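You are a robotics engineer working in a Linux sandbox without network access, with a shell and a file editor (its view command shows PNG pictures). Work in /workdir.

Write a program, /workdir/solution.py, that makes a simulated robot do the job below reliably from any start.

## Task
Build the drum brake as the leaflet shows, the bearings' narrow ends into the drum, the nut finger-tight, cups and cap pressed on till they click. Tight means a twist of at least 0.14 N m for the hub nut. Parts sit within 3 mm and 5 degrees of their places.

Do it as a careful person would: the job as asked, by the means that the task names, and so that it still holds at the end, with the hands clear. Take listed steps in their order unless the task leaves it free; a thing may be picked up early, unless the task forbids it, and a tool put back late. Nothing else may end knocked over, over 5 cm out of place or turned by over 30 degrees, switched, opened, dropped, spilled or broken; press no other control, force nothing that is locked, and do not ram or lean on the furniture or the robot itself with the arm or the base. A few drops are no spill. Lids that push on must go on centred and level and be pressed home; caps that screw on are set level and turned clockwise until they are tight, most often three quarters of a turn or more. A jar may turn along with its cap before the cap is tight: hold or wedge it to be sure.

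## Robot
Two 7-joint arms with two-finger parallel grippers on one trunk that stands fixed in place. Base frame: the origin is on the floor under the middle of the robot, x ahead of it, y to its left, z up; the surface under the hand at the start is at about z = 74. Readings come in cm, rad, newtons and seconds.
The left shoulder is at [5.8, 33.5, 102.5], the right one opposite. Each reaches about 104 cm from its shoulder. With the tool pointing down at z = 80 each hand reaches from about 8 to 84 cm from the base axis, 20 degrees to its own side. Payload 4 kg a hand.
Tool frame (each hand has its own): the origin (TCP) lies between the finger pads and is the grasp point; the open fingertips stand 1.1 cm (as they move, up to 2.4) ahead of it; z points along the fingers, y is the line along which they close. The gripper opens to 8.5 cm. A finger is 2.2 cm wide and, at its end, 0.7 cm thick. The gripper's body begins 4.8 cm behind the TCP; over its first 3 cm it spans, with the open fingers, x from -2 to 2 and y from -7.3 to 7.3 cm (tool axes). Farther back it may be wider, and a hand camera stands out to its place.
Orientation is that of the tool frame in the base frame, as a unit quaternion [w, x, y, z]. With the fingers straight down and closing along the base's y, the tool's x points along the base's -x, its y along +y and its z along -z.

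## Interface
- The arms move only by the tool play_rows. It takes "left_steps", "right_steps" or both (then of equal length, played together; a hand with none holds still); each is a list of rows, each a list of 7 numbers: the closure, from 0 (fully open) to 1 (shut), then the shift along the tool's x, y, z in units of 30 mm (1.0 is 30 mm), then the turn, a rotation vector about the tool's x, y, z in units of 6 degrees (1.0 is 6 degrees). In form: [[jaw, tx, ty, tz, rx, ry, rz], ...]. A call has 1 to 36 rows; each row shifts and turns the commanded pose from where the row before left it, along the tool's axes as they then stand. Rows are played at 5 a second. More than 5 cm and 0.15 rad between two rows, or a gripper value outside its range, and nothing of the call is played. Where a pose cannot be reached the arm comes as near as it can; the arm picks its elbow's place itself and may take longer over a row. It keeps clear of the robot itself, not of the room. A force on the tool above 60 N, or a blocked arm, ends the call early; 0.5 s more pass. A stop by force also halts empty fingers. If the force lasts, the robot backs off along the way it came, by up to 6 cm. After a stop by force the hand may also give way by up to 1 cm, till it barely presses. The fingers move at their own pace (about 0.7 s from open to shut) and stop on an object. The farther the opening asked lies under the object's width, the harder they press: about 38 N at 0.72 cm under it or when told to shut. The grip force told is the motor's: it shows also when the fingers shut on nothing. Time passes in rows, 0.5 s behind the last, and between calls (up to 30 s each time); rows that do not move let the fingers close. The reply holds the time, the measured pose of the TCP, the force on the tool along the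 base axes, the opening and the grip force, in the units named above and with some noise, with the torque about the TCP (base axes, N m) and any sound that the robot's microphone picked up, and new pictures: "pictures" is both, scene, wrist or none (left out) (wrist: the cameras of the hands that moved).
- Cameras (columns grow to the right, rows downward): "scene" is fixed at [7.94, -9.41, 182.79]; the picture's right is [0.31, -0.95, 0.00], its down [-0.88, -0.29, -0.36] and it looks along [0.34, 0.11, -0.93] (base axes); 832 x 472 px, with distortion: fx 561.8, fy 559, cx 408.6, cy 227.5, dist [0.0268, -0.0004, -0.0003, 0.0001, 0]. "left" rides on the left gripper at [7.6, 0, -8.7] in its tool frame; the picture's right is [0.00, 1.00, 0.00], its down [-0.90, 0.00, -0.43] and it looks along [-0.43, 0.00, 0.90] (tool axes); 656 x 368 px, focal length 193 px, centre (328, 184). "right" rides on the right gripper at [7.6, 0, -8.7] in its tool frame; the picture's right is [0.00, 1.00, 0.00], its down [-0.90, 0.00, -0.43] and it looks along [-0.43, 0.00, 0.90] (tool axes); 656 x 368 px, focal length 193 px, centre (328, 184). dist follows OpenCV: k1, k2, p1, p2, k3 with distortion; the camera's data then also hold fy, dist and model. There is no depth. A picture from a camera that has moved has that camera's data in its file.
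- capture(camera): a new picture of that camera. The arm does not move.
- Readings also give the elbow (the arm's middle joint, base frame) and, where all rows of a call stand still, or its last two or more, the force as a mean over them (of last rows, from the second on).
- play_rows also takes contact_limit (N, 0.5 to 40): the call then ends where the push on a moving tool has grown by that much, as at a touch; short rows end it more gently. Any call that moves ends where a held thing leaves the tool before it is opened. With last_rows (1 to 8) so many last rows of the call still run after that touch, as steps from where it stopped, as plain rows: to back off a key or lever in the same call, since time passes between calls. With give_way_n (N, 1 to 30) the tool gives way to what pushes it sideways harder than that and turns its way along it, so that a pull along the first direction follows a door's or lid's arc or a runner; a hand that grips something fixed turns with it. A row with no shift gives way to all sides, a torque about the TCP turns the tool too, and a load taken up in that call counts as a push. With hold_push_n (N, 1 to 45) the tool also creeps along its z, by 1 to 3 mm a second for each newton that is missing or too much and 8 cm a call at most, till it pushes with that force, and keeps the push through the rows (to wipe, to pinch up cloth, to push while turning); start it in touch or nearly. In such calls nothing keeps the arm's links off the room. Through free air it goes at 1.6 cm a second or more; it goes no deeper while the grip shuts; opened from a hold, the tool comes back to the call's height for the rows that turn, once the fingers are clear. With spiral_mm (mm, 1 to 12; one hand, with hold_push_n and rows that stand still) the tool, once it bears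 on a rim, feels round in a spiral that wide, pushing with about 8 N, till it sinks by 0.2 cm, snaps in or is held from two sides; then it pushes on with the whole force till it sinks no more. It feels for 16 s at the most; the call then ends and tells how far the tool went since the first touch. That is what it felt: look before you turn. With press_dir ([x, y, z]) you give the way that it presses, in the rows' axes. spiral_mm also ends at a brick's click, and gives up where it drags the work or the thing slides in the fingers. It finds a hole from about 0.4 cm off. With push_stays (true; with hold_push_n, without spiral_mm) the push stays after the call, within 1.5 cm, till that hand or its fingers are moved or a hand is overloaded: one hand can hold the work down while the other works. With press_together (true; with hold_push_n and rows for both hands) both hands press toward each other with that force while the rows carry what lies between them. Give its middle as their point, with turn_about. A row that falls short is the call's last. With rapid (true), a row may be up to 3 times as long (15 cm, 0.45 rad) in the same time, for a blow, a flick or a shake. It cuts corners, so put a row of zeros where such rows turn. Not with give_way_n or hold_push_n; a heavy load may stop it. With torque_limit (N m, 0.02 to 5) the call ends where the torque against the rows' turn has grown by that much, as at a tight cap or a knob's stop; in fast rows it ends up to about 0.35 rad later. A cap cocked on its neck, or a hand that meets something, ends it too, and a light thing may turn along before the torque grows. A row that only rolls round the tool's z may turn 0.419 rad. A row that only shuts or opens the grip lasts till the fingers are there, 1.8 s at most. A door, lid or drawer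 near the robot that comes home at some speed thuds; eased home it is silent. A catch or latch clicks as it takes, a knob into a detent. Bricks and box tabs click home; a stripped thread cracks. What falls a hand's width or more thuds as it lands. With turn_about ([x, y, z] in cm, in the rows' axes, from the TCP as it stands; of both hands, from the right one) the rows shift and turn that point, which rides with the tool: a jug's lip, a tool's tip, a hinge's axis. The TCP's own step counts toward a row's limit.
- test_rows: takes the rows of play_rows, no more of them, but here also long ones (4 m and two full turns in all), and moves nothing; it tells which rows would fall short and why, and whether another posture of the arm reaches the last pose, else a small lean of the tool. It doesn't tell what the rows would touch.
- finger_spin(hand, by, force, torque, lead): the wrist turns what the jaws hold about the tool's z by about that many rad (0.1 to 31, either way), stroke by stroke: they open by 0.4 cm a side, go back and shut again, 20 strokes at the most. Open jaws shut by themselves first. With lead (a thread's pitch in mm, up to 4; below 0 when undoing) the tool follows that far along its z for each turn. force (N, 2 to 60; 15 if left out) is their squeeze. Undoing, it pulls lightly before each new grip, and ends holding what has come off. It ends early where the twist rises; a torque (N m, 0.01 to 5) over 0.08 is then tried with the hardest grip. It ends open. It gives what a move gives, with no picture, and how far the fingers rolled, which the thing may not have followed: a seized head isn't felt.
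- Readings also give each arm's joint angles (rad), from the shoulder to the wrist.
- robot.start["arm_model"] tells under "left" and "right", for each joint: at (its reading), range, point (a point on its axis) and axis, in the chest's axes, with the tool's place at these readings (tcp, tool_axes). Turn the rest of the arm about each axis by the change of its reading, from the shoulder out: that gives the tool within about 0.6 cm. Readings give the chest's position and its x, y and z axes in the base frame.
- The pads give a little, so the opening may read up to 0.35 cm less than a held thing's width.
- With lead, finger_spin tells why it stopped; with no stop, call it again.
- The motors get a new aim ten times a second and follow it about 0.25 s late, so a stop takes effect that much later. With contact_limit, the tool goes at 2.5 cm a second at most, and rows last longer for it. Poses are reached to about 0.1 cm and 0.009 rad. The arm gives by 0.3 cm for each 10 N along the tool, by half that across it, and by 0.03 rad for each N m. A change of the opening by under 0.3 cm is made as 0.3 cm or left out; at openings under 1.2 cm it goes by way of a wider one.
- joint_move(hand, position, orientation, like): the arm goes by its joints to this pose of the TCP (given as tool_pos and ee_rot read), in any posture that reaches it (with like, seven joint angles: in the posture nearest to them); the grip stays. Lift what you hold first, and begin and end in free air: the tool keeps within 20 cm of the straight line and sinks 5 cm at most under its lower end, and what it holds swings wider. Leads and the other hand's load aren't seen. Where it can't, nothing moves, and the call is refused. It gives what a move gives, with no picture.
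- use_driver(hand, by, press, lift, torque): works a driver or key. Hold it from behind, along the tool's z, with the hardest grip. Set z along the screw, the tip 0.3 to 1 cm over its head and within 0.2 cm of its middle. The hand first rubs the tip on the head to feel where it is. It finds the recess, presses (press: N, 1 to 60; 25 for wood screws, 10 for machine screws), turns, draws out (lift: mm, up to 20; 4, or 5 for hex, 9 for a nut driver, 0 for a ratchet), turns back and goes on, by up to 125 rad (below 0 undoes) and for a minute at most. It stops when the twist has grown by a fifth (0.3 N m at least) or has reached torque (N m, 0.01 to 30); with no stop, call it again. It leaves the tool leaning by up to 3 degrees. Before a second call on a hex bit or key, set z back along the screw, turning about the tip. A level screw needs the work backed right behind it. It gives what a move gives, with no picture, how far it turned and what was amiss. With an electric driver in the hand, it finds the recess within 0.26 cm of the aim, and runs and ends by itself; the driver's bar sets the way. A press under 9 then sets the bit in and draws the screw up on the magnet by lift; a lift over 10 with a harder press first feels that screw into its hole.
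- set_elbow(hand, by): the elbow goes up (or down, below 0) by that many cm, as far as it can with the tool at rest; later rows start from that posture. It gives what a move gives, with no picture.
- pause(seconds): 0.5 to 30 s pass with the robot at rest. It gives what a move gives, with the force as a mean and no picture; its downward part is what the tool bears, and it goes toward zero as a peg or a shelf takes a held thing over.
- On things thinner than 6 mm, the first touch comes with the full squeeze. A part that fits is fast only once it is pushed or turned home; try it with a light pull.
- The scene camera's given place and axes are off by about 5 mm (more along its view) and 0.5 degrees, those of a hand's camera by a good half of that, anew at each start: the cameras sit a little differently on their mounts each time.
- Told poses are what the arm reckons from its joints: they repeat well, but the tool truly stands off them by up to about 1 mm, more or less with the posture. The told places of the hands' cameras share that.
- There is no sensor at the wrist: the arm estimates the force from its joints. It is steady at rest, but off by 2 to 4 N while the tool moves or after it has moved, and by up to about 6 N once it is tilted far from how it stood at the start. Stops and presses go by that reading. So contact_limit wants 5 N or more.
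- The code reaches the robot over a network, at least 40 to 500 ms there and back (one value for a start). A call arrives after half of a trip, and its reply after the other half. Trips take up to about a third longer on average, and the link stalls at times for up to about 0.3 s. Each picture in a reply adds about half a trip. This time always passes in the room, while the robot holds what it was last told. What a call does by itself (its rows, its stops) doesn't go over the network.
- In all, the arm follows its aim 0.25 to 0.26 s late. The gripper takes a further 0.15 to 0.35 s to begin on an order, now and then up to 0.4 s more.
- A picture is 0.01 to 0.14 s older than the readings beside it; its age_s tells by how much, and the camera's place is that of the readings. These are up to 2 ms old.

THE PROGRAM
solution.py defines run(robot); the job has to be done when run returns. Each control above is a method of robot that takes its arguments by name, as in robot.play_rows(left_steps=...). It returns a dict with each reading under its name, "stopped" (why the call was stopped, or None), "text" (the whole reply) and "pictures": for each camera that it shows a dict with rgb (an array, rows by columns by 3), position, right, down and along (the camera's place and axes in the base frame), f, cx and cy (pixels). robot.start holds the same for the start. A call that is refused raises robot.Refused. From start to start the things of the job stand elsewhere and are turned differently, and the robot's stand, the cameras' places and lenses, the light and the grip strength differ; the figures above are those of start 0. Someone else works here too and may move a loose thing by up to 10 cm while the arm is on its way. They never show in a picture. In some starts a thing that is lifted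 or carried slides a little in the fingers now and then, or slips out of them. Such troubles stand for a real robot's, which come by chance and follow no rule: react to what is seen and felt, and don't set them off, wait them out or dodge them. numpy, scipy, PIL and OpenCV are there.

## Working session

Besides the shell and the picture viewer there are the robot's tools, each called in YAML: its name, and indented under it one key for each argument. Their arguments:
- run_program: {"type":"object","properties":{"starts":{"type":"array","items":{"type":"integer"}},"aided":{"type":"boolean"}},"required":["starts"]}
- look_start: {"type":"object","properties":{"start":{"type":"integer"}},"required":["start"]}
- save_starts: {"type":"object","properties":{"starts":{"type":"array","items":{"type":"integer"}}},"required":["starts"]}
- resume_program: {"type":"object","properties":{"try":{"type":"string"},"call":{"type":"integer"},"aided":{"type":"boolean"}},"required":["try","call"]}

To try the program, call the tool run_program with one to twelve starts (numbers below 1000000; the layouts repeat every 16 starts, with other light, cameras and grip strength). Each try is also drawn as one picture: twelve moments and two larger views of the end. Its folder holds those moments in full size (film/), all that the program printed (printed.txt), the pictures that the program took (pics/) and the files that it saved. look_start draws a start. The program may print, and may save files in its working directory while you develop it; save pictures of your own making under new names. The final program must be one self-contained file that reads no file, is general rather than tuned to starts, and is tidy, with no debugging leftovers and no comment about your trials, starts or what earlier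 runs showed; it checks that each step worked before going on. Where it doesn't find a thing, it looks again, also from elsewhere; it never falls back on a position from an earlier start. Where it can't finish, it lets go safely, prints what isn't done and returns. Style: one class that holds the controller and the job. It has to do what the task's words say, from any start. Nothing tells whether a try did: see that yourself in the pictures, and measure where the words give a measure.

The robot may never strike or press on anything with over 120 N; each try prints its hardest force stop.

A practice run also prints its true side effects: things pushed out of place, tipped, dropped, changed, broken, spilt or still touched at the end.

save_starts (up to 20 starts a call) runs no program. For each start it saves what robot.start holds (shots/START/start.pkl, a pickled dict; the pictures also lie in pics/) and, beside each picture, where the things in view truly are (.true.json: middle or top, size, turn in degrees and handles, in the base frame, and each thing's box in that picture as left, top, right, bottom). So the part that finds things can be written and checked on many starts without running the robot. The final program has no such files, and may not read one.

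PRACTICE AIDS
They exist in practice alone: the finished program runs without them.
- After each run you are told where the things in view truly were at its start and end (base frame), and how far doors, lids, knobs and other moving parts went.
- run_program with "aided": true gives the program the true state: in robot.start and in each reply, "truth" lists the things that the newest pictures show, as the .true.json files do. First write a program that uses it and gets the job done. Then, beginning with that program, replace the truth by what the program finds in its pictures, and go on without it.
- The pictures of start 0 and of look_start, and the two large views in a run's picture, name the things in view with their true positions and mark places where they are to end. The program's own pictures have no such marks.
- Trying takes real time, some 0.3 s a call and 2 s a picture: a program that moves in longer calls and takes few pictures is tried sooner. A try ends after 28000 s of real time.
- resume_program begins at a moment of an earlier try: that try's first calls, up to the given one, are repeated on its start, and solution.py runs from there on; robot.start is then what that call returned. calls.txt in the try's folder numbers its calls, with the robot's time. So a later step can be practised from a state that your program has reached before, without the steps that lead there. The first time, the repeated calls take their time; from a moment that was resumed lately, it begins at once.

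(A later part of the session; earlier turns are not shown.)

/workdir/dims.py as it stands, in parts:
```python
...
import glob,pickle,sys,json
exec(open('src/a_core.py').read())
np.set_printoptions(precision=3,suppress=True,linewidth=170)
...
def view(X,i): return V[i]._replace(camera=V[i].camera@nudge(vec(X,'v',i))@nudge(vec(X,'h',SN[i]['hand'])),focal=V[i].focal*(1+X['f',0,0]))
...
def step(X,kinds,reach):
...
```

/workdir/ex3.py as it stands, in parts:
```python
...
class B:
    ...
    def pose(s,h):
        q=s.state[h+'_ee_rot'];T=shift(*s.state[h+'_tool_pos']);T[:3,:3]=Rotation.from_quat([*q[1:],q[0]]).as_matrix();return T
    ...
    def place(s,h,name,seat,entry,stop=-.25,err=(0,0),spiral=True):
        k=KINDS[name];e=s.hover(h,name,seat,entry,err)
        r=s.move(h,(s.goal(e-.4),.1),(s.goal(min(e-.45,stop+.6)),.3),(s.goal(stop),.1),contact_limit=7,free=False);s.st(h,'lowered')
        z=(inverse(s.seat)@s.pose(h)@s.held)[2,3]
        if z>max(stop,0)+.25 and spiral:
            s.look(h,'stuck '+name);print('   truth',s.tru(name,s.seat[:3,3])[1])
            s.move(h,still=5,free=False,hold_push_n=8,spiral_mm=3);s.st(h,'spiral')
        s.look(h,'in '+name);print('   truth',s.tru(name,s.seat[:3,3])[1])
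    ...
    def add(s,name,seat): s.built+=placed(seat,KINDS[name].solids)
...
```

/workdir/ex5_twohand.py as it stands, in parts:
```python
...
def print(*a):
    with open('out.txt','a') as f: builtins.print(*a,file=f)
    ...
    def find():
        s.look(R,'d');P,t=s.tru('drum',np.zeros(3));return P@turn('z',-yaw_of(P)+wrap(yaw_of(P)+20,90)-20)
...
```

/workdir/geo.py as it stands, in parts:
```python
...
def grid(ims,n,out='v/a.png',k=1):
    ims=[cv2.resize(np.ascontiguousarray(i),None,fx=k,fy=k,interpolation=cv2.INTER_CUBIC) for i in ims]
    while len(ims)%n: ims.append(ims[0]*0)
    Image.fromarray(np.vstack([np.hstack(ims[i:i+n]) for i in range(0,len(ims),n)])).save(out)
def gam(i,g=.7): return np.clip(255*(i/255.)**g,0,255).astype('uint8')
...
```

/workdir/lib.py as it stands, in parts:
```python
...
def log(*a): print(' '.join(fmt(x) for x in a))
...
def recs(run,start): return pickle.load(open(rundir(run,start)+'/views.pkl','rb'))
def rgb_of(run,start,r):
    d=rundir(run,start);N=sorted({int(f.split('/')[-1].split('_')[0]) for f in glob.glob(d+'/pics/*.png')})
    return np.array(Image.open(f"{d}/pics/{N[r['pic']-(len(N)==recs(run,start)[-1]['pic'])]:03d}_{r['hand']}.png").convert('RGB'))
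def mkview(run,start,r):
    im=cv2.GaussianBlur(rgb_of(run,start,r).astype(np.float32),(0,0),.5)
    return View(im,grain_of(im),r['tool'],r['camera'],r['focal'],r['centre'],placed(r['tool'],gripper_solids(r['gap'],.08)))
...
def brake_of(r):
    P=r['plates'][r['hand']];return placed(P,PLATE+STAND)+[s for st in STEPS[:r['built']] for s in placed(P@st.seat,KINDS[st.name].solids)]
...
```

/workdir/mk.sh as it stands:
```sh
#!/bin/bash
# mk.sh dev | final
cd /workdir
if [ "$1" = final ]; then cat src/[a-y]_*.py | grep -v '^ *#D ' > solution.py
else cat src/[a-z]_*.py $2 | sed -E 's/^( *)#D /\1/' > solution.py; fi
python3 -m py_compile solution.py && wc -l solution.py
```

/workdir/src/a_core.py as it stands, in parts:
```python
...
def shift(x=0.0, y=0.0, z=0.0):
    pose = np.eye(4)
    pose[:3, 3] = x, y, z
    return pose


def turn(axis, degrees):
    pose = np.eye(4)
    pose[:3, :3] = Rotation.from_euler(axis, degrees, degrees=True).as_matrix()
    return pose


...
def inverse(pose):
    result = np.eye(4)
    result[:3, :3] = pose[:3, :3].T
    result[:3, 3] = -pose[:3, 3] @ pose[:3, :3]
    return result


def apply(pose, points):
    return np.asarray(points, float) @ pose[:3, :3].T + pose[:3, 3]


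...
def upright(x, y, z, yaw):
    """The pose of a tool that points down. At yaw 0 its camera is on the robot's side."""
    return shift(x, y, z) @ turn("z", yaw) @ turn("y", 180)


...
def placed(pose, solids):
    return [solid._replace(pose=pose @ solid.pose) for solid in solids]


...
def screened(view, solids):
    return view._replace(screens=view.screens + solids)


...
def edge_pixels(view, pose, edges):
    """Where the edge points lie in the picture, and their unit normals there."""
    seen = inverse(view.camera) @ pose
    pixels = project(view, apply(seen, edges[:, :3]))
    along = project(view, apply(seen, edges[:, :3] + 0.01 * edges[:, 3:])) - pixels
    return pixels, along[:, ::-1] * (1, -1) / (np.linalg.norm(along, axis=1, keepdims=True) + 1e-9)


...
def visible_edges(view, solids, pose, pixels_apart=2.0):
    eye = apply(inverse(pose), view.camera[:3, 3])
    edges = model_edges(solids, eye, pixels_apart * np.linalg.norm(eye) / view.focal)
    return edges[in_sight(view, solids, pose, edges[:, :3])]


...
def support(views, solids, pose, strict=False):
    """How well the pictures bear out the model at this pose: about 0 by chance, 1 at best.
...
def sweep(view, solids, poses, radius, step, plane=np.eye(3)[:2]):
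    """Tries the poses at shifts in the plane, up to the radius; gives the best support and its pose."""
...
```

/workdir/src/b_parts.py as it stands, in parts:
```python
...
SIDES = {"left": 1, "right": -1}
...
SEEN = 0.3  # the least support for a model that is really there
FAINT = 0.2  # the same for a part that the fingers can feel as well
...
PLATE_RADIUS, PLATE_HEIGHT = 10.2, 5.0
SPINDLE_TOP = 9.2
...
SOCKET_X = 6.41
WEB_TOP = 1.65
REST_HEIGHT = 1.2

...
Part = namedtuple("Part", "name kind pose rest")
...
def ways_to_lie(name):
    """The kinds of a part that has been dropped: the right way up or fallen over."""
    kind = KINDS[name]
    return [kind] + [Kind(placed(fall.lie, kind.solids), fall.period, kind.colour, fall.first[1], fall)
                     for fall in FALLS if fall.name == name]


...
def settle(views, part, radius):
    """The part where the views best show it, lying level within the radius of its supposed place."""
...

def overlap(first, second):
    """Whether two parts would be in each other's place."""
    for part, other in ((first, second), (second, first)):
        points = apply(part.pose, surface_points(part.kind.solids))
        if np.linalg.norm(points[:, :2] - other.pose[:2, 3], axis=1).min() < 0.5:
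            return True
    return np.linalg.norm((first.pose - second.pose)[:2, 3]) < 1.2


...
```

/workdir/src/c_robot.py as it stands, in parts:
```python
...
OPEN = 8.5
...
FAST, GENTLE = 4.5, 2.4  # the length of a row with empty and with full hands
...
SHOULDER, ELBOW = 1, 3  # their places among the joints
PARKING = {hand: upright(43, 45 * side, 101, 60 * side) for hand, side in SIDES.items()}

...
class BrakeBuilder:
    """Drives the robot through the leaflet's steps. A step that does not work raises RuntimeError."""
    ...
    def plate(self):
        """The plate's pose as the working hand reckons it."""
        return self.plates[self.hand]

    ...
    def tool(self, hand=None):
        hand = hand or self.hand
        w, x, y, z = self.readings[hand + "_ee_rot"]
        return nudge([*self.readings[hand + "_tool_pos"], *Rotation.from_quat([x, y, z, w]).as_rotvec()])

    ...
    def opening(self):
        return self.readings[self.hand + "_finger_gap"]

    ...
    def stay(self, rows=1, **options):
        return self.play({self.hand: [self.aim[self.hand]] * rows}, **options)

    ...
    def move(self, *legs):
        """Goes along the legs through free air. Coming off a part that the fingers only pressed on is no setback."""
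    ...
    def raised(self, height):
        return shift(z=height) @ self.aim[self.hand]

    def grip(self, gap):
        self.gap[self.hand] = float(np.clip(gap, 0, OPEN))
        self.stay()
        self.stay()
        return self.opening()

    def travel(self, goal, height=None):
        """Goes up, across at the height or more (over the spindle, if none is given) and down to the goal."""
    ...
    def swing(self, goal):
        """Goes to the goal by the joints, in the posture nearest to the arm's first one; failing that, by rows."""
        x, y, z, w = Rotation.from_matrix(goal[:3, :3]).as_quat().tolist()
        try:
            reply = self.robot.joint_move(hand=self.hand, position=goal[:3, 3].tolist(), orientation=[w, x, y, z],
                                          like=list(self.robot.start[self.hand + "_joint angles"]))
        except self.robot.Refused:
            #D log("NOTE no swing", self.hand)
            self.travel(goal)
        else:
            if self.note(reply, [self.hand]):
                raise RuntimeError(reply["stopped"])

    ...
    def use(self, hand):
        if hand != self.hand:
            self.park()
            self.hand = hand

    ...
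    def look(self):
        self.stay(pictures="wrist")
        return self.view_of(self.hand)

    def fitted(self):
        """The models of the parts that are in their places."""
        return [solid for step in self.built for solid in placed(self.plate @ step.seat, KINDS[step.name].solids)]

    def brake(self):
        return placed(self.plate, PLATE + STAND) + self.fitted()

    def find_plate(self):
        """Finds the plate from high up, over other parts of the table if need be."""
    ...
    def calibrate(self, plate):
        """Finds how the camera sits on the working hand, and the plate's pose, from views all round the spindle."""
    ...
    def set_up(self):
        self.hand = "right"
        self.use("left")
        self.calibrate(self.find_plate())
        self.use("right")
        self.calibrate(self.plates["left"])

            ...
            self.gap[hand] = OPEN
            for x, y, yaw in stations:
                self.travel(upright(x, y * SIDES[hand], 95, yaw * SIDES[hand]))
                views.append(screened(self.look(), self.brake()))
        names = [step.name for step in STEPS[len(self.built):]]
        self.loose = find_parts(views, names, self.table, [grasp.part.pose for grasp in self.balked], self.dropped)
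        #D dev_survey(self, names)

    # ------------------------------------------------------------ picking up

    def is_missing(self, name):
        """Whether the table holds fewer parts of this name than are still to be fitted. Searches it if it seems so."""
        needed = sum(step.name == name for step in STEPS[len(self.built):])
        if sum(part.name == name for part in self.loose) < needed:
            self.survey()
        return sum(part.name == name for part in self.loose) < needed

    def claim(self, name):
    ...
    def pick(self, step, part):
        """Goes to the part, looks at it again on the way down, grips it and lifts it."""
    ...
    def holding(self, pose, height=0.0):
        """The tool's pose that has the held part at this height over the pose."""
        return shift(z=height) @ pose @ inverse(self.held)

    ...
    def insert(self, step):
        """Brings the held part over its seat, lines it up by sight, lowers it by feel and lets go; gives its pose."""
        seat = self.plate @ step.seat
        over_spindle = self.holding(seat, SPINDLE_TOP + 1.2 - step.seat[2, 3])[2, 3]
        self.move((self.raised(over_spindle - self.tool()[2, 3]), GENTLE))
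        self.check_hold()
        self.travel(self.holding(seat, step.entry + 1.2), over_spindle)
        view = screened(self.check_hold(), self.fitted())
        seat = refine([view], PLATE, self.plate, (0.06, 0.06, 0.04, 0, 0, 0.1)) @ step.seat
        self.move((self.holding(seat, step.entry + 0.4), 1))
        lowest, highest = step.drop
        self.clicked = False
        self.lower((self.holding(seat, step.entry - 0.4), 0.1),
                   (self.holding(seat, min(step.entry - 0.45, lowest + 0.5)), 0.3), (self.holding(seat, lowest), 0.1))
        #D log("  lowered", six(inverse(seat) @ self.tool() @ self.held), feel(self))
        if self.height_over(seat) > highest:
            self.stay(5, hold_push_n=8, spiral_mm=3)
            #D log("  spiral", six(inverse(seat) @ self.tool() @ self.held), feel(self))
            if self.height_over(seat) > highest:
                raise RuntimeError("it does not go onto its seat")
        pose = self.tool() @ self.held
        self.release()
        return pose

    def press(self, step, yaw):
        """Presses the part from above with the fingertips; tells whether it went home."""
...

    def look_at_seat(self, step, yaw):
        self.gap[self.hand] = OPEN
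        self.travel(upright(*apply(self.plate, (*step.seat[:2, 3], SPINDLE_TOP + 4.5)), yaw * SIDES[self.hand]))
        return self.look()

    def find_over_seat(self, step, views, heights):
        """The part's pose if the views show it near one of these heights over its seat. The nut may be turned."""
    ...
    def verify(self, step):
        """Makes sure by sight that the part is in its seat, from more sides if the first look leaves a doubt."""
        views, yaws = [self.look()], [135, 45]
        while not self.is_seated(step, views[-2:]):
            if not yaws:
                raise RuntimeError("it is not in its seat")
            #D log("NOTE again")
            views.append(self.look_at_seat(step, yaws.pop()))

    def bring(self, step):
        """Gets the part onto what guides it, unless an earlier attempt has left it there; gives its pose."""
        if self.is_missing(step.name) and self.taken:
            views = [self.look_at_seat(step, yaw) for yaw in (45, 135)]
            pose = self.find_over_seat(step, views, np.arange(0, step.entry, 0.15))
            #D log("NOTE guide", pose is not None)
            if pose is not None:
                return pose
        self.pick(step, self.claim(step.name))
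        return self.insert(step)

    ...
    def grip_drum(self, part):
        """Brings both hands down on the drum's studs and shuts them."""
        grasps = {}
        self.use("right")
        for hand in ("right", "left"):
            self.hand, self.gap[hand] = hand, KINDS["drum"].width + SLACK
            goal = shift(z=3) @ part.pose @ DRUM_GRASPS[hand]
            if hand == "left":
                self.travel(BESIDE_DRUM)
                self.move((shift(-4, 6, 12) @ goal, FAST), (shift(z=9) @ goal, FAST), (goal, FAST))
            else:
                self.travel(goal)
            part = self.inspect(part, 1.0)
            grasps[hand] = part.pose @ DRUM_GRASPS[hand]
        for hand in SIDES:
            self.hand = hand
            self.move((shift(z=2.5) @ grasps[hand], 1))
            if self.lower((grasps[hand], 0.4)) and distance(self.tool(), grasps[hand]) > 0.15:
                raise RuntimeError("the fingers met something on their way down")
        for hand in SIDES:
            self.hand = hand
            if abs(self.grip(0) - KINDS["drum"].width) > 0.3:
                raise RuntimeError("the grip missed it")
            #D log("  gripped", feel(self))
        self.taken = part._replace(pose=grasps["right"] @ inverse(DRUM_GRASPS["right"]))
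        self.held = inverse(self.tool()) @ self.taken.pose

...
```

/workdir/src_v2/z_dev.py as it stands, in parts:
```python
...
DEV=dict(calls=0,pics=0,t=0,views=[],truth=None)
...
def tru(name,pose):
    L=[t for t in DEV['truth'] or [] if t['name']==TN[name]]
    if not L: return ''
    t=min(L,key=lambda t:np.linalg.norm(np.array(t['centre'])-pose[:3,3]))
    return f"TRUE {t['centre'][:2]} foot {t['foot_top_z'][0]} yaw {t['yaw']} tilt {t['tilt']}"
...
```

save_starts:
  starts: [50,57,58,59,60,61,62,63,64,65,66,67,68,69,70,71,72,73,74,75]

```text
shots/50: start.pkl, pics/000_scene.true.json, pics/000_right.true.json, pics/000_left.true.json
shots/57: start.pkl, pics/000_scene.true.json, pics/000_right.true.json, pics/000_left.true.json
shots/58: start.pkl, pics/000_scene.true.json, pics/000_right.true.json, pics/000_left.true.json
shots/59: start.pkl, pics/000_scene.true.json, pics/000_right.true.json, pics/000_left.true.json
shots/60: start.pkl, pics/000_scene.true.json, pics/000_right.true.json, pics/000_left.true.json
shots/61: start.pkl, pics/000_scene.true.json, pics/000_right.true.json, pics/000_left.true.json
shots/62: start.pkl, pics/000_scene.true.json, pics/000_right.true.json, pics/000_left.true.json
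shots/63: start.pkl, pics/000_scene.true.json, pics/000_right.true.json, pics/000_left.true.json
shots/64: start.pkl, pics/000_scene.true.json, pics/000_right.true.json, pics/000_left.true.json
shots/65: start.pkl, pics/000_scene.true.json, pics/000_right.true.json, pics/000_left.true.json
shots/66: start.pkl, pics/000_scene.true.json, pics/000_right.true.json, pics/000_left.true.json
shots/67: start.pkl, pics/000_scene.true.json, pics/000_right.true.json, pics/000_left.true.json
shots/68: start.pkl, pics/000_scene.true.json, pics/000_right.true.json, pics/000_left.true.json
shots/69: start.pkl, pics/000_scene.true.json, pics/000_right.true.json, pics/000_left.true.json
shots/70: start.pkl, pics/000_scene.true.json, pics/000_right.true.json, pics/000_left.true.json
shots/71: start.pkl, pics/000_scene.true.json, pics/000_right.true.json, pics/000_left.true.json
shots/72: start.pkl, pics/000_scene.true.json, pics/000_right.true.json, pics/000_left.true.json
shots/73: start.pkl, pics/000_scene.true.json, pics/000_right.true.json, pics/000_left.true.json
shots/74: start.pkl, pics/000_scene.true.json, pics/000_right.true.json, pics/000_left.true.json
shots/75: start.pkl, pics/000_scene.true.json, pics/000_right.true.json, pics/000_left.true.json
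```

```bash
cd /workdir && python3 - <<'E'
import pickle,numpy as np
np.set_printoptions(precision=2,suppress=True,linewidth=200)
for n in [50]+list(range(57,76)):
    st=pickle.load(open(f'shots/{n}/start.pkl','rb'))
    if min(st['left_joint angles'][1],st['right_joint angles'][1])<0.2: print(n,np.array(st['left_tool_pos']),np.array(st['left_joint angles']),np.array(st['right_tool_pos']),np.array(st['right_joint angles']))
print(st['arm_model']['left'])
E
cat lib.py; cat vw.py
```

```text
50 [ 37.98  26.02 113.25] [ 2.09 -0.45  1.32  1.58  0.43  1.67  2.39] [ 36.95  -6.98 114.13] [ 0.66  0.22 -0.05  1.31  0.01  1.62  2.44]
57 [ 39.54  23.37 113.82] [-0.27  0.12 -0.62  1.46  0.07  1.58  2.79] [ 36.39  -9.61 116.06] [ 0.59  0.17 -0.08  1.3   0.01  1.67  2.47]
60 [ 46.29  28.38 106.27] [-0.7   0.53 -1.32  1.51  0.51  1.5   2.52] [ 35.84 -11.25 117.06] [ 0.57  0.14 -0.06  1.31  0.    1.7   2.51]
63 [ 42.21  18.27 108.58] [-0.04  0.23 -0.55  1.5   0.12  1.44  2.63] [ 36.04 -10.75 116.41] [ 0.57  0.15 -0.07  1.32  0.01  1.68  2.5 ]
64 [ 40.38  22.08 110.28] [-0.06  0.14 -0.43  1.54  0.06  1.48  2.77] [ 35.94 -11.11 115.74] [0.63 0.14 0.   1.35 0.   1.65 2.52]
65 [ 33.98  16.22 116.85] [ 0.3   0.04 -0.25  1.43  0.01  1.68  2.59] [ 43.67 -14.36 110.23] [ 0.07  0.3  -0.55  1.36  0.16  1.52  2.53]
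70 [ 39.94  22.62 113.78] [ 0.01  0.11 -0.33  1.45  0.04  1.59  2.81] [ 35.87 -11.2  114.93] [ 0.62  0.13 -0.01  1.38  0.    1.62  2.51]
74 [ 34.72  14.34 116.41] [ 0.36  0.08 -0.24  1.4   0.02  1.67  2.54] [ 34.97 -13.79 115.93] [ 0.26  0.1  -0.37  1.4   0.04  1.65  2.52]
{'at': [-0.41626, 0.32044, -1.09746, 1.41058, 0.28379, 1.57987, 2.48448], 'range': [[-3.05433, 3.05433], [-2.19911, 2.19911], [-3.05433, 3.05433], [0.03491, 2.53073], [-3.05433, 3.05433], [-2.04204, 2.04204], [-3.05433, 3.05433]], 'point': [[6.0, 33.0, -12.84], [5.78, 33.49, 0.0], [11.59, 36.75, 19.97], [17.27, 38.95, 40.11], [33.4, 25.74, 40.49], [41.78, 19.26, 40.59], [41.77, 19.23, 23.85]], 'axis': [[0.0, 0.0, -1.0], [-0.4043, 0.9146, 0.0], [0.2881, 0.1274, 0.9491], [0.5883, 0.7585, -0.2804], [0.7918, -0.6107, 0.0096], [0.6107, 0.7919, -0.0005], [0.0001, -0.0007, -1.0]], 'slides': [False, False, False, False, False, False, False], 'tcp': [41.77, 19.22, 9.64], 'tool_axes': [[-1.0, -0.0001, -0.0001], [-0.0001, 1.0, -0.0007], [0.0001, -0.0007, -1.0]]}
import pickle,json,glob,time,re,sys
from geo import grid,gam,Image
def log(*a): print(' '.join(fmt(x) for x in a))
src=''.join(open(f).read() for f in sorted(glob.glob('src/[a-y]_*.py')))
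exec(compile(re.sub(r'(?m)^( *)#D ',r'\1',src) if '-D' in sys.argv else src,'solution_src','exec'))
_d=open('src/z_dev.py').read();exec(_d[:_d.index('def log(')])
def rundir(run,start): return glob.glob(f'runs/{run:03d}_start{start}')[0]
def recs(run,start): return pickle.load(open(rundir(run,start)+'/views.pkl','rb'))
def rgb_of(run,start,r):
    d=rundir(run,start);N=sorted({int(f.split('/')[-1].split('_')[0]) for f in glob.glob(d+'/pics/*.png')})
    return np.array(Image.open(f"{d}/pics/{N[r['pic']-(len(N)==recs(run,start)[-1]['pic'])]:03d}_{r['hand']}.png").convert('RGB'))
def mkview(run,start,r):
    im=cv2.GaussianBlur(rgb_of(run,start,r).astype(np.float32),(0,0),.5)
    return View(im,grain_of(im),r['tool'],r['camera'],r['focal'],r['centre'],placed(r['tool'],gripper_solids(r['gap'],.08)))
def rec(run,start,call,hand=None): return [r for r in recs(run,start) if r['call']==call and hand in(None,r['hand'])][0]
def brake_of(r):
    P=r['plates'][r['hand']];return placed(P,PLATE+STAND)+[s for st in STEPS[:r['built']] for s in placed(P@st.seat,KINDS[st.name].solids)]
def start_truth(n):
    T={}
    for f in glob.glob(f'shots/{n%16}/pics/000_*.true.json'):
        for t in json.load(open(f))['things']: T[t['name'],tuple(t['centre'])]=t
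    return list(T.values())
def builder(run,n,r):
    class Rb: pass
    rb=Rb();rb.start=pickle.load(open(f'shots/{n%16}/start.pkl','rb'));B=BrakeBuilder(rb)
    B.plates=r['plates'];B.mount=r['mount'];B.built=STEPS[:r['built']];B.hand=r['hand'];B.loose=[Part(a,KINDS[a],b,WASHER_REST if c else []) for a,b,c in r['loose']];return B
def surveys(run,n):
    R=[r for r in recs(run,n) if 'survey' in r['by'][-2:]];k=4 if run<19 else 6
    return [R[i:i+k] for i in range(0,len(R)-k+1,k)]
def sviews(run,n,rs): return [screened(mkview(run,n,r),brake_of(r)) for r in rs],rs[-1]['plates'][rs[-1]['hand']][2,3]-5,list({(t['name'],round(t['centre'][0]),round(t['centre'][1])):t for r in rs for t in r['truth']}.values())
from lib import *
# vw.py run start call[,hand]... : crops round the TCP
ims=[]
for a in sys.argv[1:]:
    run,st,c,*h=a.split(',');r=rec(int(run),int(st),int(c),{'l':'left','r':'right'}[h[0]] if h else None)
    ims.append(gam(rgb_of(int(run),int(st),r))[120:330,203:453])
grid(ims,min(3,len(ims)),k=2)
```

```bash
cd /workdir && python3 - <<'E'
from lib import *
R=recs(33,54)
ims=[gam(rgb_of(33,54,r)) for r in R if r['call'] in (168,170)]
R=recs(33,49)
print([(r['call'],r['by'][-2:],r['built']) for r in R][:12])
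ims+=[gam(rgb_of(33,49,r)) for r in (R[1],R[2])]
grid(ims,2,k=1)
E
```

```text
[(3, ['set_up', 'find_plate'], 0), (5, ['set_up', 'calibrate'], 0), (7, ['set_up', 'calibrate'], 0), (9, ['set_up', 'calibrate'], 0), (11, ['set_up', 'calibrate'], 0), (13, ['set_up', 'calibrate'], 0), (16, ['set_up', 'calibrate'], 0), (18, ['set_up', 'calibrate'], 0), (20, ['set_up', 'calibrate'], 0), (22, ['set_up', 'calibrate'], 0), (24, ['set_up', 'calibrate'], 0), (26, ['is_missing', 'survey'], 0)]
```

View /workdir/v/a.png

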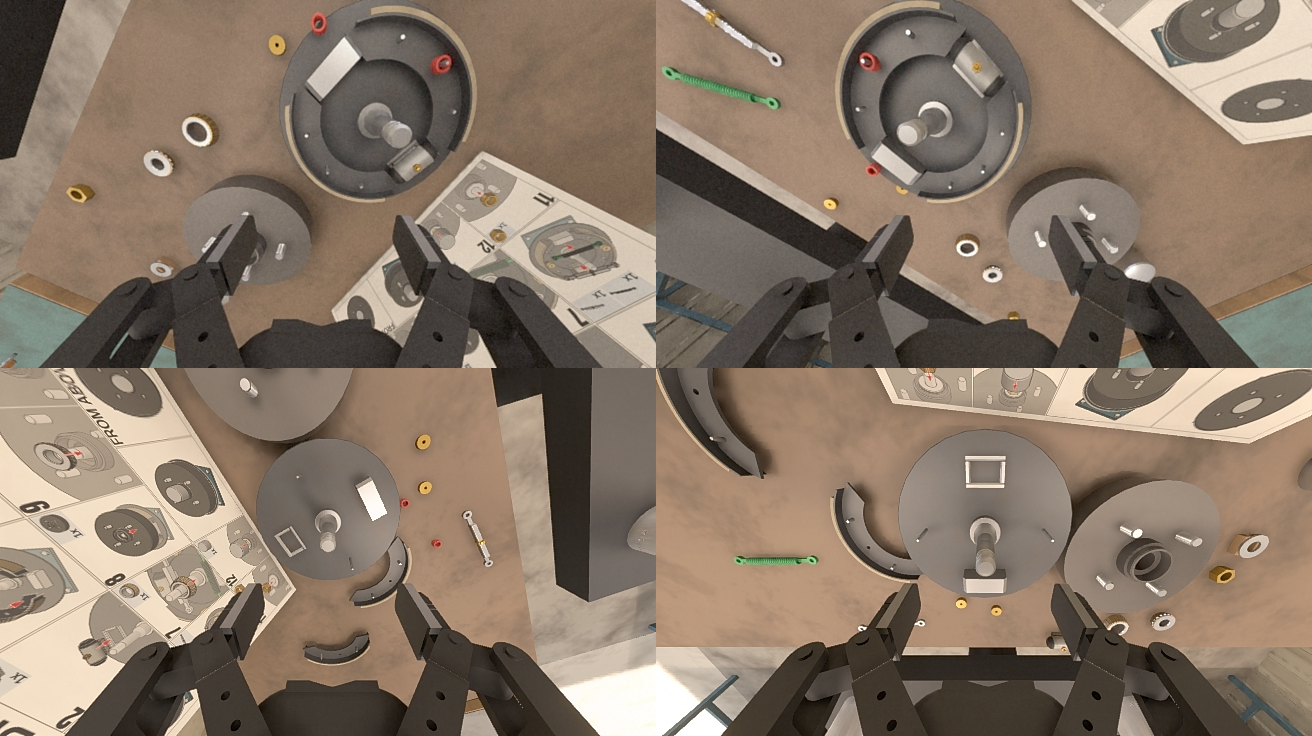

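```bash
cd /workdir && cat > ed.py <<'E'
class Ed:
    def __init__(s,p): s.p='src/'+p;s.s=open(s.p).read()
    def __call__(s,a,b):
        assert s.s.count(a)==1,(s.s.count(a),a)
        s.s=s.s.replace(a,b);open(s.p,'w').write(s.s)
A,B,C=Ed('a_core.py'),Ed('b_parts.py'),Ed('c_robot.py')
E
python3 - <<'E'
from ed import *
C('''PARKING =''','''POSTURE = [-0.4, 0.4, -0.4, 1.6, 0.1, 1.3, 2.3]  # joint angles (rad) from which either arm can reach all its work
PARKING =''')
C('''                                          like=list(self.robot.start[self.hand + "_joint angles"]))''','''                                          like=POSTURE)''')
C('in the posture nearest to the arm\'s first one; failing that, by rows','into a posture that leaves them room; failing that, by rows')
C('''        self.hand = "right"
        self.use("left")
        self.calibrate(self.find_plate())''','''        for hand in ("right", "left"):
            self.hand = hand
            self.swing(PARKING[hand])
        self.calibrate(self.find_plate())''')
C('''    def look_at_seat(self, step, yaw):
        self.gap[self.hand] = OPEN
        self.travel(upright(*apply(self.plate, (*step.seat[:2, 3], SPINDLE_TOP + 4.5)), yaw * SIDES[self.hand]))
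        return self.look()

''','')
C('''    def fitted(self):''','''    def look_over(self, place, yaw):
        """The view from above this place on the plate."""
        self.gap[self.hand] = OPEN
        self.travel(upright(*apply(self.plate, (*place[:2, 3], SPINDLE_TOP + 4.5)), yaw * SIDES[self.hand]))
        return self.look()

    def fitted(self):''')
C('views.append(self.look_at_seat(step, yaws.pop()))','views.append(self.look_over(step.seat, yaws.pop()))')
C('''        if self.is_missing(step.name) and self.taken:
            views = [self.look_at_seat(step, yaw) for yaw in (45, 135)]
''','''        if self.is_missing(step.name) and (self.taken or step.name in self.dropped):
            views = [self.look_over(step.seat, yaw) for yaw in (45, 135)]
''')
C('''                return pose
        self.pick(''','''                return pose
            self.search_brake(step.name)
        self.pick(''')
C('''    # ------------------------------------------------------------ picking up
''','''    def search_brake(self, name):
        """Looks for a dropped part on the brake's level faces."""
        views = [screened(self.look_over(shift(), yaw), self.brake()) for yaw in (190, 110, 30)]
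        built = [step.name for step in self.built]
        levels = [DRUM_TOP] if "drum" in built else [0, WEB_TOP] if "shoe" in built else [0]
        self.loose[:0] = find_astray(views, name, [self.plate @ shift(z=level) for level in levels])

    # ------------------------------------------------------------ picking up
''')
B('WEB_TOP = 1.65\n','WEB_TOP, DRUM_TOP = 1.65, 4.59\n')
B('''def overlap(first''','''def unexplained(view, pose):
    """The view without the edges that its screens, which stand near this pose, account for."""
    edges = visible_edges(view._replace(screens=[]), placed(inverse(pose), view.screens), pose, 1.0)
    keep = np.ones(view.image.shape[:2], np.float32)
    for pixel in edge_pixels(view, pose, edges)[0].round().astype(int).tolist():
        cv2.circle(keep, pixel, 2, 0, -1)
    return view._replace(grain=view.grain * keep[..., None])


def find_astray(views, name, faces):
    """A list that holds the part if the views show it lying on one of these faces of the brake."""
    views, finds = [unexplained(view, faces[0]) for view in views], []
    for first, face, kind in product(range(len(views)), faces, ways_to_lie(name)):
        coarse = views[first]._replace(grain=cv2.GaussianBlur(views[first].grain, (0, 0), 1), screens=[])
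        trials = [face @ turn("z", yaw) for yaw in range(0, kind.period or 1, 6)]
        part = Part(name, kind, sweep(coarse, kind.solids, trials, PLATE_RADIUS, 0.2)[1], [])
        part = settle(views[first:] + views[:first], part, 0.8)
        finds.append((support(views, kind.solids, part.pose), part))
    #D log("NOTE astray", [(round(score, 2), *part.pose[:3, 3].round(1)) for score, part in sorted(finds, key=lambda find: -find[0])[:3]])
    return [part for score, part in sorted(finds, key=lambda find: -find[0])[:1] if score > FAINT]


def overlap(first''')
E
cat > t16.py <<'E'
from lib import *
R=[r for r in recs(33,54) if r['call'] in (168,170)]
V=[screened(mkview(33,54,r),brake_of(r)) for r in R];P=R[0]['plates'][R[0]['hand']]
for nm in ['hold-down spring','spring cup','large bearing','wheel cylinder','strut']:
    t=time.time();print(nm,len(find_astray(V,nm,[P,P@shift(z=WEB_TOP)])),time.time()-t)
ims=[]
for v in V:
    g=np.linalg.norm(unexplained(v,P).grain,axis=2);ims.append(np.dstack([(g*255).clip(0,255).astype(np.uint8)]*3)[:230,150:500])
grid(ims,2,k=2)
E
python3 t16.py -D
```

```text
NOTE astray [[0.55 44.10 4.70 79.00] [0.55 44.10 4.70 79.00] [0.39 44.50 4.40 80.70]]
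hold-down spring 1 0.5566005706787109
NOTE astray [[0.26 43.90 4.50 79.00] [0.22 43.90 5.00 79.00] [0.16 44.30 4.40 80.70]]
spring cup 1 0.5356390476226807
NOTE astray [[0.21 56.10 9.90 79.00] [0.13 48.80 7.70 79.00] [0.12 56.00 5.70 79.00]]
large bearing 1 1.5689842700958252
NOTE astray [[0.11 61.40 3.80 80.70] [0.11 53.50 8.80 79.00] [0.10 53.80 8.20 80.70]]
wheel cylinder 0 56.10570955276489
NOTE astray [[0.19 49.00 6.90 79.00] [0.17 50.70 9.00 79.00] [0.15 45.70 5.50 79.00]]
strut 0 69.04265570640564
```

View /workdir/v/a.png

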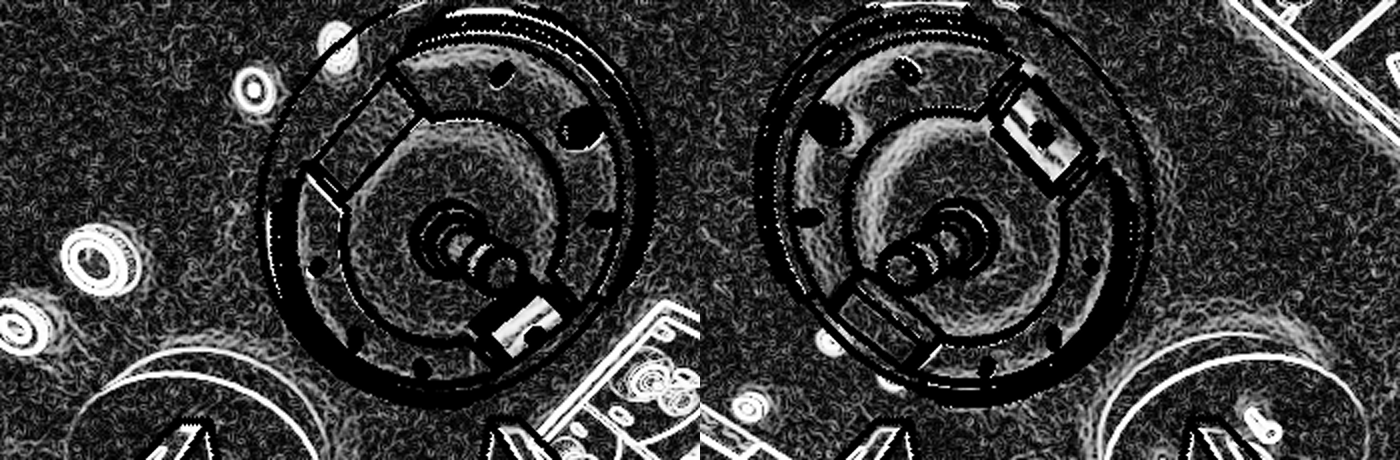

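```bash
cd /workdir && python3 - <<'E'
from ed import *
B('''    for first, face, kind in product(range(len(views)), faces, ways_to_lie(name)):
        coarse = views[first]._replace(grain=cv2.GaussianBlur(views[first].grain, (0, 0), 1), screens=[])
        trials = [face @ turn("z", yaw) for yaw in range(0, kind.period or 1, 6)]
        part = Part(name, kind, sweep(coarse, kind.solids, trials, PLATE_RADIUS, 0.2)[1], [])
        part = settle(views[first:] + views[:first], part, 0.8)
        finds.append((support(views, kind.solids, part.pose), part))
''','''    for face, kind in product(faces, ways_to_lie(name)):
        trials = [face @ turn("z", yaw) for yaw in range(0, kind.period or 1, 6)]
        for index, view in enumerate(views[:1] if kind.period > 90 else views):
            coarse = view._replace(grain=cv2.GaussianBlur(view.grain, (0, 0), 1), screens=[])
            part = Part(name, kind, sweep(coarse, kind.solids, trials, PLATE_RADIUS, 0.2)[1], [])
            part = settle(views[index:] + views[:index], part, 0.8)
            finds.append((support(views, kind.solids, part.pose), part))
''')
B('[:1] if score > FAINT]','[:1] if score > SEEN]')
E
cat > v/drop.py <<'E'

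ATTEMPTS=6
PLANS=[(0,9,13),(3,11,14),(4,12,13),(5,9,14),(6,11,13),(0,12,14),(3,5,7),(4,6,8),(9,11,12),(13,14),(3,4,5,6),(1,7)]
_insert=BrakeBuilder.insert
def insert(s,step):
    seed=int(abs(s.robot.start['pictures']['left']['rgb'].astype(int).sum()))
    k=len(s.built);rng=np.random.default_rng(seed+k)
    if k in PLANS[seed%len(PLANS)] and k not in DEV.setdefault('did',[]):
        DEV['did'].append(k)
        seat=s.plate@step.seat
        h=s.holding(seat,SPINDLE_TOP+1.2-step.seat[2,3])
        s.move((s.raised(h[2,3]-s.tool()[2,3]),GENTLE))
        a=s.tool();P=[shift(*(a-h)[:3,3]*u)@h for u in np.linspace(0,1,100)]
        P=[p for p in P if np.linalg.norm((p@s.held-s.plate)[:2,3])<9.5]
        s.travel(P[rng.integers(len(P))],h[2,3]);at=(s.tool()@s.held)[:3,3]
        s.held=None;s.dropped.add(step.name);s.grip(s.opening()+.5);s.stay(5);s.look()
        log('NOTE DROP',at.round(1),tru(step.name,shift(*at[:2],80)))
        raise RuntimeError('dropped')
    return _insert(s,step)
BrakeBuilder.insert=insert
E
./mk.sh dev v/drop.py
```

```text
1577 solution.py
```

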